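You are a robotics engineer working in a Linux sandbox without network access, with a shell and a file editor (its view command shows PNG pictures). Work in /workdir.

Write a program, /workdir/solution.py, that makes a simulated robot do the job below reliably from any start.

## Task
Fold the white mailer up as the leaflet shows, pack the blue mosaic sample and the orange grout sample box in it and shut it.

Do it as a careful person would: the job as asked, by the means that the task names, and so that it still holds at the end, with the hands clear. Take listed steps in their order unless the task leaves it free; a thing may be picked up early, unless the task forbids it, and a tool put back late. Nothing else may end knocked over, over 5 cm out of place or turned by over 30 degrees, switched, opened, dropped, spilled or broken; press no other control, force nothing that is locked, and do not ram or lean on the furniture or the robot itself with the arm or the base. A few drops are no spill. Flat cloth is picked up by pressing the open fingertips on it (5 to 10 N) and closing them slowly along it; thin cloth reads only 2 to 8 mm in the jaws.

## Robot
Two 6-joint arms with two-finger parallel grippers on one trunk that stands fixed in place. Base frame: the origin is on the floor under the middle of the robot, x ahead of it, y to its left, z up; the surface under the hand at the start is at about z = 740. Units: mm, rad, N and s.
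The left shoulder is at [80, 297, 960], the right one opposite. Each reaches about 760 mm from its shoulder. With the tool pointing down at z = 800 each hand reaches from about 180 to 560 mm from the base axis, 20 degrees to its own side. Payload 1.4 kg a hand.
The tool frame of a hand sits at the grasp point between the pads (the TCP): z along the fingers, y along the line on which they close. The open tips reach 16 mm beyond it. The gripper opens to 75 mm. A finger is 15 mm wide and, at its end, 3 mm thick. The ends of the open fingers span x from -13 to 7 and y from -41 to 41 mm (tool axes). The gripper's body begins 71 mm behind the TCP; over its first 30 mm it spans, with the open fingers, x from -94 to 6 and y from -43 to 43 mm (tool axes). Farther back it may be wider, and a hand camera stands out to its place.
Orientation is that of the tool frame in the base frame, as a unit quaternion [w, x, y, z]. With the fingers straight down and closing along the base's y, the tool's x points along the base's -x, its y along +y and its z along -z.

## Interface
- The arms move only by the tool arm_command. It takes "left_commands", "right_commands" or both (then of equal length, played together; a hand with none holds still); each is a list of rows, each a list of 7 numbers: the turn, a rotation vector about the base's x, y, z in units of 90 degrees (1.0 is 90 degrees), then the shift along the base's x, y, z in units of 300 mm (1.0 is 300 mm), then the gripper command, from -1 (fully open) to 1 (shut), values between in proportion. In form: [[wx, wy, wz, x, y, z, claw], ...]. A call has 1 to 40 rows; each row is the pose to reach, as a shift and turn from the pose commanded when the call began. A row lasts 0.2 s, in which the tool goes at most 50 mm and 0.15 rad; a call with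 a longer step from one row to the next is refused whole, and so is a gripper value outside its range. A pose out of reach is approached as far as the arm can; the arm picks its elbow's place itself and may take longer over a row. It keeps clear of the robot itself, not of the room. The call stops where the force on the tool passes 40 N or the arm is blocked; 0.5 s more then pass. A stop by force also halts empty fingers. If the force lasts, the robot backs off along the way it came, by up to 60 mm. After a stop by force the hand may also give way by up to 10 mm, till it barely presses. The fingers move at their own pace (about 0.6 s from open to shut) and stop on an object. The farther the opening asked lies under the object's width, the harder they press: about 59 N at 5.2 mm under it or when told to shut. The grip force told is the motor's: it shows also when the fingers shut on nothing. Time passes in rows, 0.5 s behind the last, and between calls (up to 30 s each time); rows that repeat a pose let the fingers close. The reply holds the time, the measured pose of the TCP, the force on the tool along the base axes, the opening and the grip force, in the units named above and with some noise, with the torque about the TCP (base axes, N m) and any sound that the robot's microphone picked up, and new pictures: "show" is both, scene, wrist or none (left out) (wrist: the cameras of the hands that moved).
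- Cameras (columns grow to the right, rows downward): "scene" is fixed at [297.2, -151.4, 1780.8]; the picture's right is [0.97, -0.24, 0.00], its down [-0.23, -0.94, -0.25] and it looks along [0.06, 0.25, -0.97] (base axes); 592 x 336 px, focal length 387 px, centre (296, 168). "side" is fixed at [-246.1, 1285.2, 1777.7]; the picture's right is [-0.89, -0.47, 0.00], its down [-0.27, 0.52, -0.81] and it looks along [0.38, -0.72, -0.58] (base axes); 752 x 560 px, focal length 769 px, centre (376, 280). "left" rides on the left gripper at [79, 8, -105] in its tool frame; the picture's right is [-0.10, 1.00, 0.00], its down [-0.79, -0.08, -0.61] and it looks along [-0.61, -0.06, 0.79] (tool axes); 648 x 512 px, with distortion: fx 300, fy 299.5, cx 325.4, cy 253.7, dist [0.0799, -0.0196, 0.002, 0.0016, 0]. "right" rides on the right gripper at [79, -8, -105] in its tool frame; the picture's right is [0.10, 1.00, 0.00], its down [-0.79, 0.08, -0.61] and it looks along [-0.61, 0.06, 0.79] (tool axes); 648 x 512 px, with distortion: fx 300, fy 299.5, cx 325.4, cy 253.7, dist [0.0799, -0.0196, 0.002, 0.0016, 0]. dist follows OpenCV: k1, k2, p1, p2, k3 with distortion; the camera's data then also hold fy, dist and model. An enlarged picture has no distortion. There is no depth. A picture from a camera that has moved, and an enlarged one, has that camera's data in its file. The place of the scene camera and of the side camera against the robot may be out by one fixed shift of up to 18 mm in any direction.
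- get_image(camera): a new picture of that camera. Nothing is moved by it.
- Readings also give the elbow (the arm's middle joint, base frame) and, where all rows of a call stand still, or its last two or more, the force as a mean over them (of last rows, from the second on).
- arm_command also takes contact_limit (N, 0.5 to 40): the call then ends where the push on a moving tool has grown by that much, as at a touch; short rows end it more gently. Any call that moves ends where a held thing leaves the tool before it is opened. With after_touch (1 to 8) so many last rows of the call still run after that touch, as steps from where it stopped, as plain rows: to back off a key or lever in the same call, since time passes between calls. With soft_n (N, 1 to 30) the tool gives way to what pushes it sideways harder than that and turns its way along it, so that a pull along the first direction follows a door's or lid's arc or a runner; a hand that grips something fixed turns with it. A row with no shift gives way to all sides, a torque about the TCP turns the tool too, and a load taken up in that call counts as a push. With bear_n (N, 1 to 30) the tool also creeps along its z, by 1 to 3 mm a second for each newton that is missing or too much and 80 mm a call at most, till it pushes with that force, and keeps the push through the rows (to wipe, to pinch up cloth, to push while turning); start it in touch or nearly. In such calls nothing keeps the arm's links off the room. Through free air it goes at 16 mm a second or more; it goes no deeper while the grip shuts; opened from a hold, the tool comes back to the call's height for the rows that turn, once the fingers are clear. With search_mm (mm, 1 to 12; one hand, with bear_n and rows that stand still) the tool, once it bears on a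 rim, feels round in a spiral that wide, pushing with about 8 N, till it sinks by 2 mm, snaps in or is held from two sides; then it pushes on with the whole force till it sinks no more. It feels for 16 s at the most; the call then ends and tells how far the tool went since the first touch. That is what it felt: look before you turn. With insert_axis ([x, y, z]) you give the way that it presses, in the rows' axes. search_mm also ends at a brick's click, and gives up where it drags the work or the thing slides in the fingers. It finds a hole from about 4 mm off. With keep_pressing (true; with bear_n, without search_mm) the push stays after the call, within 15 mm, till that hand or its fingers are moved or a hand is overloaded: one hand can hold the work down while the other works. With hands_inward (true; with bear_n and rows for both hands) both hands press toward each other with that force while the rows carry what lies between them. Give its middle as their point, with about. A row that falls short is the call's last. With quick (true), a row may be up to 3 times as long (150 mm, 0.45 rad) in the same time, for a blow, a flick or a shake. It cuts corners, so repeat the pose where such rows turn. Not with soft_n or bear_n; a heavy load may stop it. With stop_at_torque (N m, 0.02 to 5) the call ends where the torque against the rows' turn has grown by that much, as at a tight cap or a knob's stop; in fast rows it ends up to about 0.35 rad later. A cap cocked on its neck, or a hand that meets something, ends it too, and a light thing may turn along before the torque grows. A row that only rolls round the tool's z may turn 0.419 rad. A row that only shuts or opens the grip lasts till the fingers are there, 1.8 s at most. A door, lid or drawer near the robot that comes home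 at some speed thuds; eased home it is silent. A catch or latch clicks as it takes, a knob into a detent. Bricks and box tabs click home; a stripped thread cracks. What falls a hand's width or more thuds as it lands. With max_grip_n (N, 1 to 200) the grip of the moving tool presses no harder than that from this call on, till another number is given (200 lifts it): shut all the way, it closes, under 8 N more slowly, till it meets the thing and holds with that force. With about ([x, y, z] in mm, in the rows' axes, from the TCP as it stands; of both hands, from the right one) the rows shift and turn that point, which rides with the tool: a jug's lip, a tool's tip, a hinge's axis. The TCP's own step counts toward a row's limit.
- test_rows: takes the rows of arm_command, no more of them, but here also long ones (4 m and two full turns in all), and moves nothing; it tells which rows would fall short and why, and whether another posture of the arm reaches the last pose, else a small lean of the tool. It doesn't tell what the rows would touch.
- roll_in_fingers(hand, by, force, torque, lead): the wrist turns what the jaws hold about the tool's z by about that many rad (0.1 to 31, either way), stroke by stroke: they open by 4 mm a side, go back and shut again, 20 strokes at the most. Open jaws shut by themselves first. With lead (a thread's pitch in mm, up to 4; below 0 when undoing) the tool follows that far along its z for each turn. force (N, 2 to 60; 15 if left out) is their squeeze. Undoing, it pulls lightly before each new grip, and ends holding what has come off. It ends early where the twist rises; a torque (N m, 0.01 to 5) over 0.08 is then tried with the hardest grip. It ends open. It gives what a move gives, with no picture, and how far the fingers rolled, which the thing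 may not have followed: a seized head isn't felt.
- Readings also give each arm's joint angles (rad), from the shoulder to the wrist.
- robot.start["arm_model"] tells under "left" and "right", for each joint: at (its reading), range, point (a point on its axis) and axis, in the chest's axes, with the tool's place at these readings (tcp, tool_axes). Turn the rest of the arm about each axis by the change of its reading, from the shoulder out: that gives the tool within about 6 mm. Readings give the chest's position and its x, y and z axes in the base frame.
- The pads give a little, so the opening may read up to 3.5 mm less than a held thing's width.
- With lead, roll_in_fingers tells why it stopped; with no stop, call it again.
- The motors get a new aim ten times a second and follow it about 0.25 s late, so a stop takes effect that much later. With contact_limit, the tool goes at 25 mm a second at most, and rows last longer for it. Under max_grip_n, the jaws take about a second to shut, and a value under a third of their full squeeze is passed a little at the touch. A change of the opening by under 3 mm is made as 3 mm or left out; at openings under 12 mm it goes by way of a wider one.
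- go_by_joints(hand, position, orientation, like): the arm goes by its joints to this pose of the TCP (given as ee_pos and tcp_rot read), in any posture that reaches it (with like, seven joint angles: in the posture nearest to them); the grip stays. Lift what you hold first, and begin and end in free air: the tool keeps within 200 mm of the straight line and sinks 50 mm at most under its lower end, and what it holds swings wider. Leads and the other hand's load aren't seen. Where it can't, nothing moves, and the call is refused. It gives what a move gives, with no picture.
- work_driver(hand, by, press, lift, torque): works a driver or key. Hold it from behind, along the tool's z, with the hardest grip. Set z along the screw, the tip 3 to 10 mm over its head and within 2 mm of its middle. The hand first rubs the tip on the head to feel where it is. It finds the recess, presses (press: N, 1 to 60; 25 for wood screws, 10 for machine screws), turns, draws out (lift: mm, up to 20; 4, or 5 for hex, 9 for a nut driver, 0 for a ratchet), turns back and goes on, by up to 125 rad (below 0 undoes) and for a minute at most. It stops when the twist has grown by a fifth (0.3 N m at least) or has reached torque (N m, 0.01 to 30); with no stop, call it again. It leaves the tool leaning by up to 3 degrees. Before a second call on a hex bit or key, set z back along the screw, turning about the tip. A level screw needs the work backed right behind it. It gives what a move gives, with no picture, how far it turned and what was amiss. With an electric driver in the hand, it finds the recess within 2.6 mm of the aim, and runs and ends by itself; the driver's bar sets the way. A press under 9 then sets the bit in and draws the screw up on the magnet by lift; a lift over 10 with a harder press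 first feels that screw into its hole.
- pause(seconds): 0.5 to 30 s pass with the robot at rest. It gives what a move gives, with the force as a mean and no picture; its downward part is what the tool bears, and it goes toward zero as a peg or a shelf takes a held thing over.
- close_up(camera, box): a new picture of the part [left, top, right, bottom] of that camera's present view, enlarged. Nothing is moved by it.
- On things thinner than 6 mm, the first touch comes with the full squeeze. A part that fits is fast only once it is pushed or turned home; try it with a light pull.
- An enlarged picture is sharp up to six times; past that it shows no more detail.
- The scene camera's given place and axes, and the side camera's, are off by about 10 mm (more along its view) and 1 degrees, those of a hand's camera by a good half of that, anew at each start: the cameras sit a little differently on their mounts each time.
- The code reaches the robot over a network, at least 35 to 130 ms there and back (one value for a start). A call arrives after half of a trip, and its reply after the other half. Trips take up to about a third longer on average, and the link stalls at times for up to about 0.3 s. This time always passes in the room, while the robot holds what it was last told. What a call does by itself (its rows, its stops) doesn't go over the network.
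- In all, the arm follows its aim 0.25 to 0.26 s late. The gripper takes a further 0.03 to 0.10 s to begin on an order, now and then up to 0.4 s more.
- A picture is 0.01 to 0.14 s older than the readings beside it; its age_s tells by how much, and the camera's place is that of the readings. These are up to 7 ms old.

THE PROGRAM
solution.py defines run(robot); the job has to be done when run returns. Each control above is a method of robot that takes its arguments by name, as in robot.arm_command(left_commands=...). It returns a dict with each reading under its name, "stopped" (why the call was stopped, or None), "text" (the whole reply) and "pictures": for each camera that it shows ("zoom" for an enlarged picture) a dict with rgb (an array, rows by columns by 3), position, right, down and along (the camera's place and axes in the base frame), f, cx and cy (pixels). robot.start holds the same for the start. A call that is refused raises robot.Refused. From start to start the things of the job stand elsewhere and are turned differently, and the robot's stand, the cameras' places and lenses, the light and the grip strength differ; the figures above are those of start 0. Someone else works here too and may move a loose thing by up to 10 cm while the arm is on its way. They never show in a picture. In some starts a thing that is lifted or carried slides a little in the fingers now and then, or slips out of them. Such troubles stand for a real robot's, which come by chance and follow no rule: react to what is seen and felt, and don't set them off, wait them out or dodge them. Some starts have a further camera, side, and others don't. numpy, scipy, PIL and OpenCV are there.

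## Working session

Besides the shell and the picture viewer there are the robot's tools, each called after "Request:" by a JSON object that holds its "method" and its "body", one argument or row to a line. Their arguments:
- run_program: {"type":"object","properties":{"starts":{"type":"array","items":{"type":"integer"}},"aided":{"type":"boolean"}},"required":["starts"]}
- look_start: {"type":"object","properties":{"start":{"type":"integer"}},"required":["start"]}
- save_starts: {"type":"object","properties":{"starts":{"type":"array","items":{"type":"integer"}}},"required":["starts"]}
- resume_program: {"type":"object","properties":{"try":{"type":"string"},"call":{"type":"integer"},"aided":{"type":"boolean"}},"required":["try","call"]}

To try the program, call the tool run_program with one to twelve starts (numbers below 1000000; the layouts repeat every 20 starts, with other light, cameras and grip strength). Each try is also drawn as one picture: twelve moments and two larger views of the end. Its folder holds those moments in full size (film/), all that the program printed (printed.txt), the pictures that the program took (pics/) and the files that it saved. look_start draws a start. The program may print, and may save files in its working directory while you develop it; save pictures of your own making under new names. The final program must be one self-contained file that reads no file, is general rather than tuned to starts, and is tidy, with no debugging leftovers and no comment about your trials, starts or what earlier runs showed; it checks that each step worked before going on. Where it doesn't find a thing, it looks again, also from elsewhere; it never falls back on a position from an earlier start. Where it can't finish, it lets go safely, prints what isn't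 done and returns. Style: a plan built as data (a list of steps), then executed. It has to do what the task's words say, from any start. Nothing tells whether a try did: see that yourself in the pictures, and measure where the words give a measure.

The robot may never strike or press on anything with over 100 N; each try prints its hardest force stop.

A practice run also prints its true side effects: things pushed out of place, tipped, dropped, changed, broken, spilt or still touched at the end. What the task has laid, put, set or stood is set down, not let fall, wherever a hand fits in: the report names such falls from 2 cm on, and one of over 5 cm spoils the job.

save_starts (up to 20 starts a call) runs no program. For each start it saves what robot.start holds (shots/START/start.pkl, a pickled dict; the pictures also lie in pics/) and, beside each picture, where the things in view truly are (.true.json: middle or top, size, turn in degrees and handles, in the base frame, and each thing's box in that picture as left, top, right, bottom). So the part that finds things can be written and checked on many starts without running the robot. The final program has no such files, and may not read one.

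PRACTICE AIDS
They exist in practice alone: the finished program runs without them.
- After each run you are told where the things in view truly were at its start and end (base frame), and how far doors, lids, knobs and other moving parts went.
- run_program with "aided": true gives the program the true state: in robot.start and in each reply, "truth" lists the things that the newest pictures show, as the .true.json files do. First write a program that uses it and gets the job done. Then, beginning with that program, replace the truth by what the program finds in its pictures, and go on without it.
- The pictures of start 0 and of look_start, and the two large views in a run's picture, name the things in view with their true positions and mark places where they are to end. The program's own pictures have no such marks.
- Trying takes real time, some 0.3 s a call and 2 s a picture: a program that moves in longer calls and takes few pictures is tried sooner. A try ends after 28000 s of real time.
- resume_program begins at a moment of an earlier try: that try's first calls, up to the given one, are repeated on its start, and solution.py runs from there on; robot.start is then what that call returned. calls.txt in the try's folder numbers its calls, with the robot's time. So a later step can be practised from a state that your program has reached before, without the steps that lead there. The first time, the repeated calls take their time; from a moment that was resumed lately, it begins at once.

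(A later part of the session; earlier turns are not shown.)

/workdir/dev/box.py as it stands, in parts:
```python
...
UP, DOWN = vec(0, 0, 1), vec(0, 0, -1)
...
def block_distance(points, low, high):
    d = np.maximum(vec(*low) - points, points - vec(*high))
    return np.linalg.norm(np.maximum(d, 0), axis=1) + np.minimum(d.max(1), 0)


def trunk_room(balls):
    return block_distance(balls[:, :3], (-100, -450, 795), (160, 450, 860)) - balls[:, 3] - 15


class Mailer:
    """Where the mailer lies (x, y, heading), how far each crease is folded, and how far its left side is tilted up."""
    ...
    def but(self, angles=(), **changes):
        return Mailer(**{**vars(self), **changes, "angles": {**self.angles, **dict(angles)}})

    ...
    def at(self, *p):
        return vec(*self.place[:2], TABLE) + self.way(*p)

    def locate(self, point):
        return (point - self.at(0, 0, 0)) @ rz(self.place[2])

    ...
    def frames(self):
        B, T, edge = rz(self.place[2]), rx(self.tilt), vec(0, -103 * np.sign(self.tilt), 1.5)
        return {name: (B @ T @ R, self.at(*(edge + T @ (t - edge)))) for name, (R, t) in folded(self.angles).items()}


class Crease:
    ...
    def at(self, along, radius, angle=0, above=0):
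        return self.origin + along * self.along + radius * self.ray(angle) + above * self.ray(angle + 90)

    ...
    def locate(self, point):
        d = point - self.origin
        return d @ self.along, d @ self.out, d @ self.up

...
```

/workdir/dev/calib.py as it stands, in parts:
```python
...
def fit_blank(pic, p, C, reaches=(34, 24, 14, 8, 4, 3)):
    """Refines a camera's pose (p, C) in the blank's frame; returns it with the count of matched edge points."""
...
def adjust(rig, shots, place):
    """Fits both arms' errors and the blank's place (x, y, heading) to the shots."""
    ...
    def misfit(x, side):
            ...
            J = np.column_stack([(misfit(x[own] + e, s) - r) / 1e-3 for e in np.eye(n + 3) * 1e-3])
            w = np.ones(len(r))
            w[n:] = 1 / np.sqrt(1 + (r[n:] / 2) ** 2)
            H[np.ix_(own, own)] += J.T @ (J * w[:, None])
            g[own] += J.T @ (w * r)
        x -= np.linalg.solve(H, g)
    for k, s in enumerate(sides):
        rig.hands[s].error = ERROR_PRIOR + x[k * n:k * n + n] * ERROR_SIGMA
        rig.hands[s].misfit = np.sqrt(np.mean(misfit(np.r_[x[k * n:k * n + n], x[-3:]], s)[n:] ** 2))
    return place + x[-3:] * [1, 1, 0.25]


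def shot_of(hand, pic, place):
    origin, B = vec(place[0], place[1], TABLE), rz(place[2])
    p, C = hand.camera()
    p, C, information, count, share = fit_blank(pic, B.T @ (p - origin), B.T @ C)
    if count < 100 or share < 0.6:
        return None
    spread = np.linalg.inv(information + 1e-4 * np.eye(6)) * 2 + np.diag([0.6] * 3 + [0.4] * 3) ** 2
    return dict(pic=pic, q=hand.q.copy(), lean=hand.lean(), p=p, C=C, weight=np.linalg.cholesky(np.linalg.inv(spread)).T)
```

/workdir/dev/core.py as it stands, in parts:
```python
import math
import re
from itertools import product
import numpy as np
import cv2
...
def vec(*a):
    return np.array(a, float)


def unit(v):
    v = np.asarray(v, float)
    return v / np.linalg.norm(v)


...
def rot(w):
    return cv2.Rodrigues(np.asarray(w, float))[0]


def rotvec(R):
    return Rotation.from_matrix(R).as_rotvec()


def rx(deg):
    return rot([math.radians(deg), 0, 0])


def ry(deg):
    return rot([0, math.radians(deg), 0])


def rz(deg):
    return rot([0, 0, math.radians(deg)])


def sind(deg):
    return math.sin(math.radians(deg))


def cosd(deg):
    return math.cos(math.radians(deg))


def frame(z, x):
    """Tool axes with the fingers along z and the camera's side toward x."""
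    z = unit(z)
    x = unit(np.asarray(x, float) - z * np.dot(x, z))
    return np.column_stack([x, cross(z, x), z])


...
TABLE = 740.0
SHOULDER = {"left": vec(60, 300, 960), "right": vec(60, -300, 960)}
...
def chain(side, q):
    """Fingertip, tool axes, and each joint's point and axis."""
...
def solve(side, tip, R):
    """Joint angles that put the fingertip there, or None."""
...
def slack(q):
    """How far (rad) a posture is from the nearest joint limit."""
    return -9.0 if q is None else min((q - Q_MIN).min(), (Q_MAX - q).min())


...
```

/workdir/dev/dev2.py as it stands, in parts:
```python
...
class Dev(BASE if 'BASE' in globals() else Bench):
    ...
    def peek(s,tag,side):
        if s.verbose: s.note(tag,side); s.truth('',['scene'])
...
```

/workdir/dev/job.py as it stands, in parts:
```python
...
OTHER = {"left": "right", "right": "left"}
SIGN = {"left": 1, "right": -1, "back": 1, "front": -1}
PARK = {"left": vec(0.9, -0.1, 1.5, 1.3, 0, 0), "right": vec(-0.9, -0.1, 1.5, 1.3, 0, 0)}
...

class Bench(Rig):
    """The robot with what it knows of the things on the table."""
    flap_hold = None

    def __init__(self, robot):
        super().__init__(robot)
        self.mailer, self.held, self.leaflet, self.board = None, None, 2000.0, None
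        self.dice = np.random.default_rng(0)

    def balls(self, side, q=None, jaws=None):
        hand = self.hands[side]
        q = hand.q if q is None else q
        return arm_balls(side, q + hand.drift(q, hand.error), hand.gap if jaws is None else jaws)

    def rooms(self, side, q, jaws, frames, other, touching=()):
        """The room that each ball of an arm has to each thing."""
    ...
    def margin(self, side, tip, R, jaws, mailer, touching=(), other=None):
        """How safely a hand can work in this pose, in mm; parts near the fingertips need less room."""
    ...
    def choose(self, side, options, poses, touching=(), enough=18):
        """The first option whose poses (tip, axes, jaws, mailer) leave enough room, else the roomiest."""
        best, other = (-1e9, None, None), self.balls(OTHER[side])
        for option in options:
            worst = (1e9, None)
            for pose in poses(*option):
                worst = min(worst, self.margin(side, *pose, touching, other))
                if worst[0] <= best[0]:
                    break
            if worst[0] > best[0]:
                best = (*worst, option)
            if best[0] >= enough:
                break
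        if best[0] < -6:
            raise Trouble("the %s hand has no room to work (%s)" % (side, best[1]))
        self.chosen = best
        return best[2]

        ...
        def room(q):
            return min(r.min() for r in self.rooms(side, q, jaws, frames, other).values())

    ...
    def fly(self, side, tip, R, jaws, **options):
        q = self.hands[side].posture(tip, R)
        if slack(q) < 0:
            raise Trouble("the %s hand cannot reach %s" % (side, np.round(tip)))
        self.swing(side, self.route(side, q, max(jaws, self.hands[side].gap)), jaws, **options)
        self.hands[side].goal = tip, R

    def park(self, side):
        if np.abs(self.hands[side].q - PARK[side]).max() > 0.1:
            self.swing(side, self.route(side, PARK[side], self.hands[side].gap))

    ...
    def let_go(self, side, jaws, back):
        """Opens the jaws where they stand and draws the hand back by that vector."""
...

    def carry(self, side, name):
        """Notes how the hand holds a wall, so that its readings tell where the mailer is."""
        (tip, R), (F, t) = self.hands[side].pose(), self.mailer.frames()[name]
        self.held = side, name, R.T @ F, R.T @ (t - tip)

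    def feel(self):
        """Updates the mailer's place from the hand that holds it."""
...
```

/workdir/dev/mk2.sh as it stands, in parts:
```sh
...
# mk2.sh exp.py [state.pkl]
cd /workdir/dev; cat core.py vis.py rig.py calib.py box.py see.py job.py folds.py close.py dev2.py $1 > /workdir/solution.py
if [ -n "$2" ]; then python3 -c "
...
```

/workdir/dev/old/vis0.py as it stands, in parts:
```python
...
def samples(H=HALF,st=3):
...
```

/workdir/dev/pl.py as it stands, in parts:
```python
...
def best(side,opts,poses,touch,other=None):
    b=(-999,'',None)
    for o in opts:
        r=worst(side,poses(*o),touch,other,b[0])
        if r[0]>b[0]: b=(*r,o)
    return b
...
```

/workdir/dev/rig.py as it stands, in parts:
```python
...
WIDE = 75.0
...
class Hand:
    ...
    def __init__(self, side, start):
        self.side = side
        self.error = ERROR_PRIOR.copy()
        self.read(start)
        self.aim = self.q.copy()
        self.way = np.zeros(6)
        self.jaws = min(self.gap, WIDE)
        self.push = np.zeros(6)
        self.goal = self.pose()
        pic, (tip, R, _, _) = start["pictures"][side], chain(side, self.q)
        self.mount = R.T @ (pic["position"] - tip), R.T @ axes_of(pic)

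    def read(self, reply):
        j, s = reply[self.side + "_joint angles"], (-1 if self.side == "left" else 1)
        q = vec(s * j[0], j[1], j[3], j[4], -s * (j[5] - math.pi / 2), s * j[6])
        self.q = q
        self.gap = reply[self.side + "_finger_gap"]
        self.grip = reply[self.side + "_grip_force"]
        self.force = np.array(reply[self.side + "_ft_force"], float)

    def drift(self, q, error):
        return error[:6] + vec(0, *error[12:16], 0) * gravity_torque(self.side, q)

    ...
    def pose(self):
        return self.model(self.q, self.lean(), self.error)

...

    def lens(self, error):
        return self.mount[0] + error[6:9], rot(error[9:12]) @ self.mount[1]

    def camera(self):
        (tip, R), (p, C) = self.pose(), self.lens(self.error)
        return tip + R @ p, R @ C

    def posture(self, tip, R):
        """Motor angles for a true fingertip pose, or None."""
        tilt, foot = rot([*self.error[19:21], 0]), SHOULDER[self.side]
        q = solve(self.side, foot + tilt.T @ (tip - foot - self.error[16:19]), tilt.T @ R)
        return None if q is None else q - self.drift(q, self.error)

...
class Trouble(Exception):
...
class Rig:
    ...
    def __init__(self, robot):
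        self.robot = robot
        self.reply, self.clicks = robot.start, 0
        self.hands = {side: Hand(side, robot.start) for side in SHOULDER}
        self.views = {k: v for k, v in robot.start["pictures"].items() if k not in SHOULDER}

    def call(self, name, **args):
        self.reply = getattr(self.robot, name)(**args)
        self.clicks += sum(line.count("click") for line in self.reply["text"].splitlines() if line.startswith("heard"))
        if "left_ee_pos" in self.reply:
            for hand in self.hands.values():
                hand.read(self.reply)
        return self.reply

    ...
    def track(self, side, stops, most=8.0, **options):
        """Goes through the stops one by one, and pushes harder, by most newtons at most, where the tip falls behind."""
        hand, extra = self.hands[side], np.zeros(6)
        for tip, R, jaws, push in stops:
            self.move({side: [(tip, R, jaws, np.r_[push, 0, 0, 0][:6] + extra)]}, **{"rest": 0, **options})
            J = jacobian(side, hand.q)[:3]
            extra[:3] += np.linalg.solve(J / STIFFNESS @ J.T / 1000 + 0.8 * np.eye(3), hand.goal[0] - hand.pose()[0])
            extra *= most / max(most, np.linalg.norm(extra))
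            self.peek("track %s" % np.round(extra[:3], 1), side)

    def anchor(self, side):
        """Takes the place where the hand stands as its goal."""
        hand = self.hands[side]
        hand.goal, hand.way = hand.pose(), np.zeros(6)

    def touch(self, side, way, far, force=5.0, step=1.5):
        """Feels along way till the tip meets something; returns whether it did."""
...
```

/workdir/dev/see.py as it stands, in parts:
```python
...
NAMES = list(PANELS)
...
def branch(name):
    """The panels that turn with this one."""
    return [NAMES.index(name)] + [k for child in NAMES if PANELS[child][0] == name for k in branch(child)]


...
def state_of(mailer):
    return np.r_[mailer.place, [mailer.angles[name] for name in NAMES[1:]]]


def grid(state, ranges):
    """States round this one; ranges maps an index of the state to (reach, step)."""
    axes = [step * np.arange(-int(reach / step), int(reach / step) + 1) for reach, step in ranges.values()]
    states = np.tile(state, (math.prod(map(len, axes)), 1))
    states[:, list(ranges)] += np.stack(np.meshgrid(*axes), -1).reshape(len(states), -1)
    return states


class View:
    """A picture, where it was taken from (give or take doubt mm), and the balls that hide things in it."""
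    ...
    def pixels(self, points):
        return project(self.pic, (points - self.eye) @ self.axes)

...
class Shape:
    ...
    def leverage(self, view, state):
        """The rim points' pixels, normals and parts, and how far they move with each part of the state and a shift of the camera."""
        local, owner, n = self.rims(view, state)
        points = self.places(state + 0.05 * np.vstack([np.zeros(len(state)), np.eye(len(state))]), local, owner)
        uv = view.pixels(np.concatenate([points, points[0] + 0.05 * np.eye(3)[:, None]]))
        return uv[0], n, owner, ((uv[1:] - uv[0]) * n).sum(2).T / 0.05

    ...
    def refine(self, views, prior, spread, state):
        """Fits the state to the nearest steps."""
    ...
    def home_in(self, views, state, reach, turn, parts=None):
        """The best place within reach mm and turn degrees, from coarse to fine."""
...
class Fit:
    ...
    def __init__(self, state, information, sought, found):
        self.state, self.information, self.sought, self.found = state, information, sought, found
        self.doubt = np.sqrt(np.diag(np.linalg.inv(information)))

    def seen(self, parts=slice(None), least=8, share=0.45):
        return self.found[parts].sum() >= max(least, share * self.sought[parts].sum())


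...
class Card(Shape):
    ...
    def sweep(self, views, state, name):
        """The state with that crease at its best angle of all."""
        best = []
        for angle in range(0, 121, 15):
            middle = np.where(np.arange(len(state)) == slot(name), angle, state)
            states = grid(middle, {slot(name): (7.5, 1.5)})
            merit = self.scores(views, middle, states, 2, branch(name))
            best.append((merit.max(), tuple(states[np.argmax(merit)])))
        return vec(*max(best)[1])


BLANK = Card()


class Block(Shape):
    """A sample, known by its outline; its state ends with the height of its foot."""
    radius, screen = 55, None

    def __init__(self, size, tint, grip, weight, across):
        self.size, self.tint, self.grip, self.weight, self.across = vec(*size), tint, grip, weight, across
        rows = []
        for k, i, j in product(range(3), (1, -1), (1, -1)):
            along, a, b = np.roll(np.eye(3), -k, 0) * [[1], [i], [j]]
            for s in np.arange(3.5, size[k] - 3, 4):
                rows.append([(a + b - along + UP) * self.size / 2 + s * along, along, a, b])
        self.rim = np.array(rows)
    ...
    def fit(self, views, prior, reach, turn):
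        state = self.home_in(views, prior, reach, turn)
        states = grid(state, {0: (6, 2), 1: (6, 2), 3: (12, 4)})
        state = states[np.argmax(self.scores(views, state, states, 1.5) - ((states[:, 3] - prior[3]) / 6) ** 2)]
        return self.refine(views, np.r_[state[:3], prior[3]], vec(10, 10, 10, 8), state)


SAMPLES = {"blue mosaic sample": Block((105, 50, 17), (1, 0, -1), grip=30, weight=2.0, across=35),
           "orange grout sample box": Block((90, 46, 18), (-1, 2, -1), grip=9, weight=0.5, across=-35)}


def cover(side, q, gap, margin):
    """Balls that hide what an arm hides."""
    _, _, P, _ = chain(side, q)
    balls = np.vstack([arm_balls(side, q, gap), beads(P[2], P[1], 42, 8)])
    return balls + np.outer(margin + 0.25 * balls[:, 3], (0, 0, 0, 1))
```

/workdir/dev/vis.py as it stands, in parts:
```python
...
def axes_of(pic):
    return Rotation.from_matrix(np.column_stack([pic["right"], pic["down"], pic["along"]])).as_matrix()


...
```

```bash
cd /workdir/dev; cp *.py bak/; python3 - <<'E'
import re
def sub(f,a,b,n=1):
    s=open(f).read(); assert s.count(a)>=1,(f,a); s=s.replace(a,b) if n==0 else s.replace(a,b,n); open(f,'w').write(s)
# rig
sub('rig.py','''        self.views = {k: v for k, v in robot.start["pictures"].items() if k not in SHOULDER}

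    def call(self, name, **args):
        self.reply = getattr(self.robot, name)(**args)
''','''
    def call(self, name, **args):
        try:
            self.reply = getattr(self.robot, name)(**args)
        except self.robot.Refused as refusal:
            raise Trouble("a call was refused: %s" % refusal)
''')
sub('rig.py','''self.peek("track %s" % np.round(extra[:3], 1), side)''','''self.peek("track %s" % np.round(extra[:3], 1), side)  #dev''')
sub('rig.py','''    def lens(self, error):''','''    def is_free(self):
        return not self.push.any() and (self.grip < 2 or self.gap < 0.8)

    def lens(self, error):''')
sub('rig.py','''        pic, (tip, R, _, _) = start["pictures"][side], chain(side, self.q)
        self.mount = R.T @ (pic["position"] - tip), R.T @ axes_of(pic)''','''        self.pic, (tip, R, _, _) = start["pictures"][side], chain(side, self.q)
        self.mount = R.T @ (self.pic["position"] - tip), R.T @ axes_of(self.pic)''')
sub('core.py','import re\nfrom itertools','import re\nfrom collections import namedtuple\nfrom itertools')
# box
sub('box.py','''    return block_distance(balls[:, :3], (-100, -450, 795), (160, 450, 860)) - balls[:, 3] - 15''','''    return block_distance(balls[:, :3], (-100, -450, 795), (160, 450, 860)) - balls[:, 3] - np.where(balls[:, 3] < 30, 15, 27)''')
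# calib
sub('calib.py','''        rig.hands[s].misfit = np.sqrt(np.mean(misfit(np.r_[x[k * n:k * n + n], x[-3:]], s)[n:] ** 2))''','''        rig.hands[s].misfit = np.sqrt(np.mean(misfit(np.r_[x[k * n:k * n + n], x[-3:]], s)[n:] ** 2))  #dev''')
sub('calib.py','''def shot_of(hand, pic, place):
''','''def shot_of(hand, pic, place):
    """The hand camera's pose against the blank, which seems to lie at that place; or None."""
''')
s=open('calib.py').read()
s+='''

def correction(pic, seeming, place):
    """The shift and turn that correct a fixed camera, to which the blank at place seems to lie elsewhere."""
    B, origin = rz(seeming[2]), vec(*seeming[:2], TABLE)
    p, C, information, _, _ = fit_blank(pic, B.T @ (pic["position"] - origin), B.T @ axes_of(pic), (14, 8, 4, 3, 2))
    B, origin = rz(place[2]), vec(*place[:2], TABLE)
    change = np.r_[p - B.T @ (pic["position"] - origin), 200 * rotvec(C @ axes_of(pic).T @ B)]
    change = np.linalg.solve(information + np.diag([4 / 18 ** 2] * 3 + [4 / 5 ** 2] * 3), information @ change)
    return B @ change[:3], rot(B @ change[3:] / 200)
'''
open('calib.py','w').write(s)
# see
sub('see.py','''def grid(state, ranges):''','''def mailer_of(state):
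    return Mailer(state[:3], zip(NAMES[1:], state[3:]))


def grid(state, ranges):''')
sub('see.py','''        self.doubt = np.sqrt(np.diag(np.linalg.inv(information)))
''','''        self.doubt, self.merit = np.sqrt(np.diag(np.linalg.inv(information))), (found - 0.35 * sought).sum()
''')
sub('see.py','''        return vec(*max(best)[1])


BLANK''','''        return vec(*max(best)[1])

    def explain(self, views, prior, moved, doubted):
        """Like fit, but seeks farther for the mailer, or for any panel, that is not where it should be."""
        fit, doubted = self.fit(views, prior, moved, doubted), list(doubted)
        if not fit.seen(least=40, share=0.55):
            other = self.fit(views, prior, 45, doubted)
            fit = other if other.merit > fit.merit + 15 else fit
        for k, name in enumerate(NAMES):
            if k and fit.sought[k] >= 8 and not fit.seen([k], 3, 0.4):
                other = self.fit(views, self.sweep(views, fit.state, name), 3, doubted + [name])
                if other.merit > fit.merit + 6 and other.seen(branch(name)):
                    fit, doubted = other, doubted + [name]
        return fit


BLANK''')
sub('see.py','''        return self.refine(views, np.r_[state[:3], prior[3]], vec(10, 10, 10, 8), state)
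''','''        return self.refine(views, np.r_[state[:3], prior[3]], vec(10, 10, 10, 8), state)

    def search(self, views, middle):
        """The best fit within some 200 mm of that point."""
        tiles = grid(vec(*middle[:2], 0, middle[2]), {0: (130, 130), 1: (130, 130)})
        return max((self.fit(views, tile, 72, 82) for tile in tiles), key=lambda fit: fit.merit)
''')
# job
sub('job.py','''class Bench(Rig):
    """The robot with what it knows of the things on the table."""
    flap_hold = None

    def __init__(self, robot):
        super().__init__(robot)
        self.mailer, self.held, self.leaflet, self.board = None, None, 2000.0, None
''','''class Mover(Rig):
    """The robot with what it knows of the things on the table and of what its hands hold."""

    def __init__(self, robot):
        super().__init__(robot)
        self.mailer, self.samples, self.leaflet, self.board = Mailer((370, 130, 0)), {}, math.inf, None
        self.held = self.flap_hold = self.load = None
''')
sub('job.py','''        self.chosen = best
''','''        self.chosen = best  #dev
''')
sub('job.py','''    def park(self, side):
        if np.abs(self.hands[side].q - PARK[side]).max() > 0.1:
            self.swing''','''    def is_parked(self, side):
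        return np.abs(self.hands[side].q - PARK[side]).max() < 0.1

    def park(self, side):
        if not self.is_parked(side):
            self.swing''')
sub('job.py','''    def carry(self, side, name):''','''    def withdraw(self, side):
        """Takes the hand off whatever it touches and parks it; a sample in it is set down first."""
        hand = self.hands[side]
        if self.load and self.load[0] == side and not hand.is_free():
            self.anchor(side)
            self.touch(side, DOWN, 150, step=3)
        rooms = self.rooms(side, hand.q, hand.gap, self.mailer.frames(), None)
        if not hand.is_free() or min(room.min() for room in rooms.values()) < 15:
            self.let_go(side, min(hand.gap + 14 * (hand.gap > 0.8), WIDE), 70 * unit(0.5 * UP - hand.pose()[1][:, 2]))
        self.forget(side)
        self.park(side)

    def forget(self, side):
        """Notes that this hand holds nothing any more."""
        self.held, self.flap_hold, self.load = (None if hold and hold[0] == side else hold for hold in (self.held, self.flap_hold, self.load))

    def carry(self, side, name):''')
E
cat > eyes.py <<'E'


# ---------------------------------------------------------------- looking

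class Bench(Mover):
    """Keeps what is known of the things up to date from the pictures."""

    def __init__(self, robot):
        super().__init__(robot)
        self.cameras = {name: pic for name, pic in robot.start["pictures"].items() if name not in SHOULDER}
        self.corrections = {}

    def covers(self, own=None):
        return np.vstack([cover(s, h.q + h.drift(h.q, h.error), h.gap, 2 if s == own else 7) for s, h in self.hands.items()])

    def view(self, name, pic):
        """A picture just taken by that camera, as a view."""
        if name in SHOULDER:
            return View(pic, *self.hands[name].camera(), self.covers(name), 1.2 if self.corrections else 8)
        shift, turn = self.corrections.get(name, (0, np.eye(3)))
        return View(pic, pic["position"] + shift, turn @ axes_of(pic), self.covers(), 2 if name in self.corrections else 4)

    def wrist_view(self, side):
        return self.view(side, self.call("get_image", camera=side)["pictures"][side])

    def fixed_view(self, name, point, span):
        """An enlarged view that takes in so many mm round the point."""
        whole = self.view(name, self.cameras[name])
        half = whole.size / 2 * min(1, whole.pic["f"] * span / np.linalg.norm(point - whole.eye) / whole.size.min())
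        middle = np.clip(whole.pixels(point), half, whole.size - half)
        box = [int(v) for v in (*(middle - half), *(middle + half))]
        return self.view(name, self.call("close_up", camera=name, box=box)["pictures"]["zoom"])

    def vantage(self, side, target, rate, far=265):
        """Takes a free hand to where its camera has the view of the target that rate(view) likes best."""
        hand, other, options = self.hands[side], self.balls(OTHER[side]), []
        offset, lens = hand.lens(hand.error)
        for around, slant, roll, share in self.dice.uniform((0, 0, 0, 0.85), (360, 45, 360, 1.15), (600, 4)):
            way = rz(around) @ ry(slant) @ UP
            eye, R = target + way * far * share, frame(-way, (cosd(roll), sind(roll), 0)) @ ry(14.5)
            tip = eye - R @ offset
            if len(options) < 25 and R[2, 2] < -0.6 and self.margin(side, tip, R, hand.gap, self.mailer, (), other)[0] > 22:
                balls = np.vstack([cover(side, solve(side, tip, R) if slack(solve(side, tip, R)) > -9 else hand.q, hand.gap, 2), other])
                options.append((rate(View(hand.pic, eye, R @ lens, balls, 1.2)), tip, R))
        if not options:
            raise Trouble("the %s hand finds no place to look from" % side)
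        self.fly(side, *max(options, key=lambda option: option[0])[1:], hand.gap)
        return self.wrist_view(side)

    def inspect(self, side, fit, limits):
        """A view from where the doubts that are too great shrink most."""
        def rate(view):
            _, _, _, J = BLANK.leverage(view, fit.state)
            information = fit.information + BLANK.information(view, J, np.full(len(J), 0.3))[0]
            return -(np.diag(np.linalg.inv(information)) / limits ** 2).sum()

        return self.vantage(side, mailer_of(fit.state).at(15, 0, 60), rate)

    def look(self, expect=(), moved=4.0, still=False):
        """Finds the mailer anew; expect holds the likely angles of the creases that were just worked.

        Unless still, a free hand goes to look from nearby where the pictures leave a doubt."""
        prior = state_of((self.feel() if self.held else self.mailer).but(expect))
        limits = vec(2.5, 2.5, 1, *[4.5 if name in expect else math.inf for name in NAMES[1:]])
        free = sorted((side for side, hand in self.hands.items() if hand.is_free()), key=self.is_parked)
        views = [self.fixed_view(name, self.mailer.at(40, 0, 70), 480) for name in self.corrections]
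        views += [self.wrist_view(side) for side in free if not self.is_parked(side)]
        fit = BLANK.explain(views, prior, moved, expect)
        for side in [] if still else free[:1] * 2:
            if not fit.seen(least=40) or (fit.doubt > limits).any():
                views.append(self.inspect(side, fit, limits))
                fit = BLANK.explain(views, prior, moved, expect)
        self.looked(views, prior, moved, expect, fit)  #dev
        if not (fit.seen(least=25) or self.held):
            raise Trouble("the mailer is not seen")
        self.mailer = mailer_of(fit.state)
        if self.held:
            self.carry(*self.held[:2])

    def approach(self, side, tip, R, jaws, **options):
        """Flies to a pose by the mailer and makes sure that it still lies where it was."""
        self.fly(side, tip, R, jaws, **options)
        if not self.held:
            before = self.mailer.place
            self.look(still=True)
            if np.linalg.norm((self.mailer.place - before) * (1, 1, 2)) > 12:
                raise Trouble("the mailer has been moved")

    def seek_sample(self, side, name, middle):
        """Seeks a sample round that point, and then farther off."""
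        kind = SAMPLES[name]
        kind.screen = self.mailer
        for shift in (0, 0, -150, 150):
            target = middle + vec(0, shift, 0)
            views = [self.vantage(side, target, lambda view: -np.linalg.norm((view.eye - target)[:2]), 340)]
            fit = kind.search(views + [self.fixed_view(camera, target, 450) for camera in self.corrections], target)
            self.spotted(name, views, target, fit)  #dev
            if fit.seen(least=45, share=0.6):
                self.samples[name] = fit.state
                return
        raise Trouble("the %s is not seen" % name)

    def spot_sample(self, side, name, prior):
        """Where the hand's camera shows a sample that should be near the prior; or None."""
        kind, view = SAMPLES[name], self.wrist_view(side)
        kind.screen = self.mailer
        fit = kind.fit([view], prior, 15, 8)
        self.spotted(name, [view], prior, fit)  #dev
        return fit.state if fit.seen(least=18, share=0.5) else None


# ---------------------------------------------------------------- getting to know the scene

def blank_in(view, near, moved):
    """Where the flat blank seems to lie in this view; or None."""
    fit = BLANK.fit([view], state_of(Mailer(near)), moved)
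    return fit.state[:3] if fit.seen(least=60, share=0.5) else None


def find_blank(bench):
    """Seeks the blank with the fixed cameras, then with the hands' cameras."""
    middle = bench.mailer.at(0, 0, 0)
    for name in [*bench.cameras, *SHOULDER]:
        if name in SHOULDER:
            view = bench.vantage(name, middle, lambda view: -np.linalg.norm((view.eye - middle)[:2]), 380)
            bench.park(name)
        else:
            view = bench.fixed_view(name, middle, 900)
        place = blank_in(view, bench.mailer.place, 90)
        if place is not None:
            return place
    raise Trouble("the flat mailer is not seen")


def pose_over_blank(bench, side):
    """A pose, chosen by chance, from which the hand's camera sees much of the blank."""
    mailer, (offset, lens) = bench.mailer, bench.hands[side].mount
    for x, y, z, pitch, lean, roll in bench.dice.uniform((-90, -130, 65, -40, -35, -100), (90, 130, 125, 25, 35, 100), (3000, 6)):
        tip = mailer.at(x, y, z)
        bearing = math.degrees(math.atan2(*(tip - SHOULDER[side])[1::-1]))
        R = rz(bearing) @ ry(pitch) @ rx(lean) @ rz(roll) @ frame(DOWN, (-1, 0, 0))
        eye, along = tip + R @ offset, R @ lens[:, 2]
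        hit = mailer.locate(eye + along * (TABLE - eye[2]) / along[2])
        if along[2] < -0.65 and abs(hit[1]) < 150 and -90 < hit[0] < 200 and bench.margin(side, tip, R, WIDE, mailer)[0] > 15:
            return tip, R
    raise Trouble("the %s hand cannot get over the blank" % side)


def calibrate(bench, _):
    """Finds the blank and learns from its outline how the arms' readings and the cameras' places err."""
    for side in SHOULDER:
        bench.park(side)
    first = find_blank(bench)
    bench.mailer, bench.corrections = Mailer(first), {}
    bench.leaflet = min(bench.leaflet, math.inf) if bench.leaflet < math.inf else max(bench.mailer.at(319, y, 0)[0] for y in (-80, 80))
    shots, watched = {}, blank_in(bench.fixed_view("scene", bench.mailer.at(90, 0, 0), 620), first, 20)
    for side in ("right", "left"):
        for _ in range(20):
            bench.fly(side, *pose_over_blank(bench, side), WIDE)
            check = watched is not None and BLANK.fit([bench.fixed_view("scene", bench.mailer.at(90, 0, 0), 620)], state_of(Mailer(watched)), 3)
            if check and check.sought.sum() > 60 and (not check.seen(share=0.4) or np.abs(check.state[:3] - watched).max() > 5):
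                raise Trouble("the blank has been moved")
            view = bench.wrist_view(side)
            seeming = BLANK.home_in([view], state_of(bench.mailer), 60 if len(shots.get(side, ())) < 3 else 20, 8)
            shot = shot_of(bench.hands[side], view.pic, seeming)
            if shot:
                shots.setdefault(side, []).append(shot)
                bench.mailer = Mailer(adjust(bench, shots, bench.mailer.place))
            bench.shot(side, shot, check)  #dev
            if len(shots.get(side, ())) == 8:
                break
        else:
            raise Trouble("the %s camera does not see the blank" % side)
        bench.park(side)
    bench.leaflet += bench.mailer.place[0] - first[0]
    for name in bench.cameras:
        view = bench.fixed_view(name, bench.mailer.at(90, 0, 0), 620)
        seeming = blank_in(view, bench.mailer.place, 25)
        if seeming is not None:
            bench.corrections[name] = correction(view.pic, seeming, bench.mailer.place)
    bench.look()


def find_samples(bench, side):
    for name in SAMPLES:
        bench.seek_sample(side, name, vec(380, 190 * SIGN[side], TABLE + 10))
    bench.board = np.mean([state[[0, 1, 3]] for state in bench.samples.values()], 0) + 20 * UP
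E
python3 - <<'E'
s=open('/workdir/dev/eyes.py').read()
s=s.replace('''    bench.leaflet = min(bench.leaflet, math.inf) if bench.leaflet < math.inf else max(bench.mailer.at(319, y, 0)[0] for y in (-80, 80))
''','''    if math.isinf(bench.leaflet):
        bench.leaflet = max(bench.mailer.at(319, y, 0)[0] for y in (-80, 80))
''')
s=s.replace('''                balls = np.vstack([cover(side, solve(side, tip, R) if slack(solve(side, tip, R)) > -9 else hand.q, hand.gap, 2), other])
''','''                q = hand.posture(tip, R)
                balls = np.vstack([cover(side, q + hand.drift(q, hand.error), hand.gap, 2), other])
''')
open('/workdir/dev/eyes.py','w').write(s)
E
```

```text
(no output)
```

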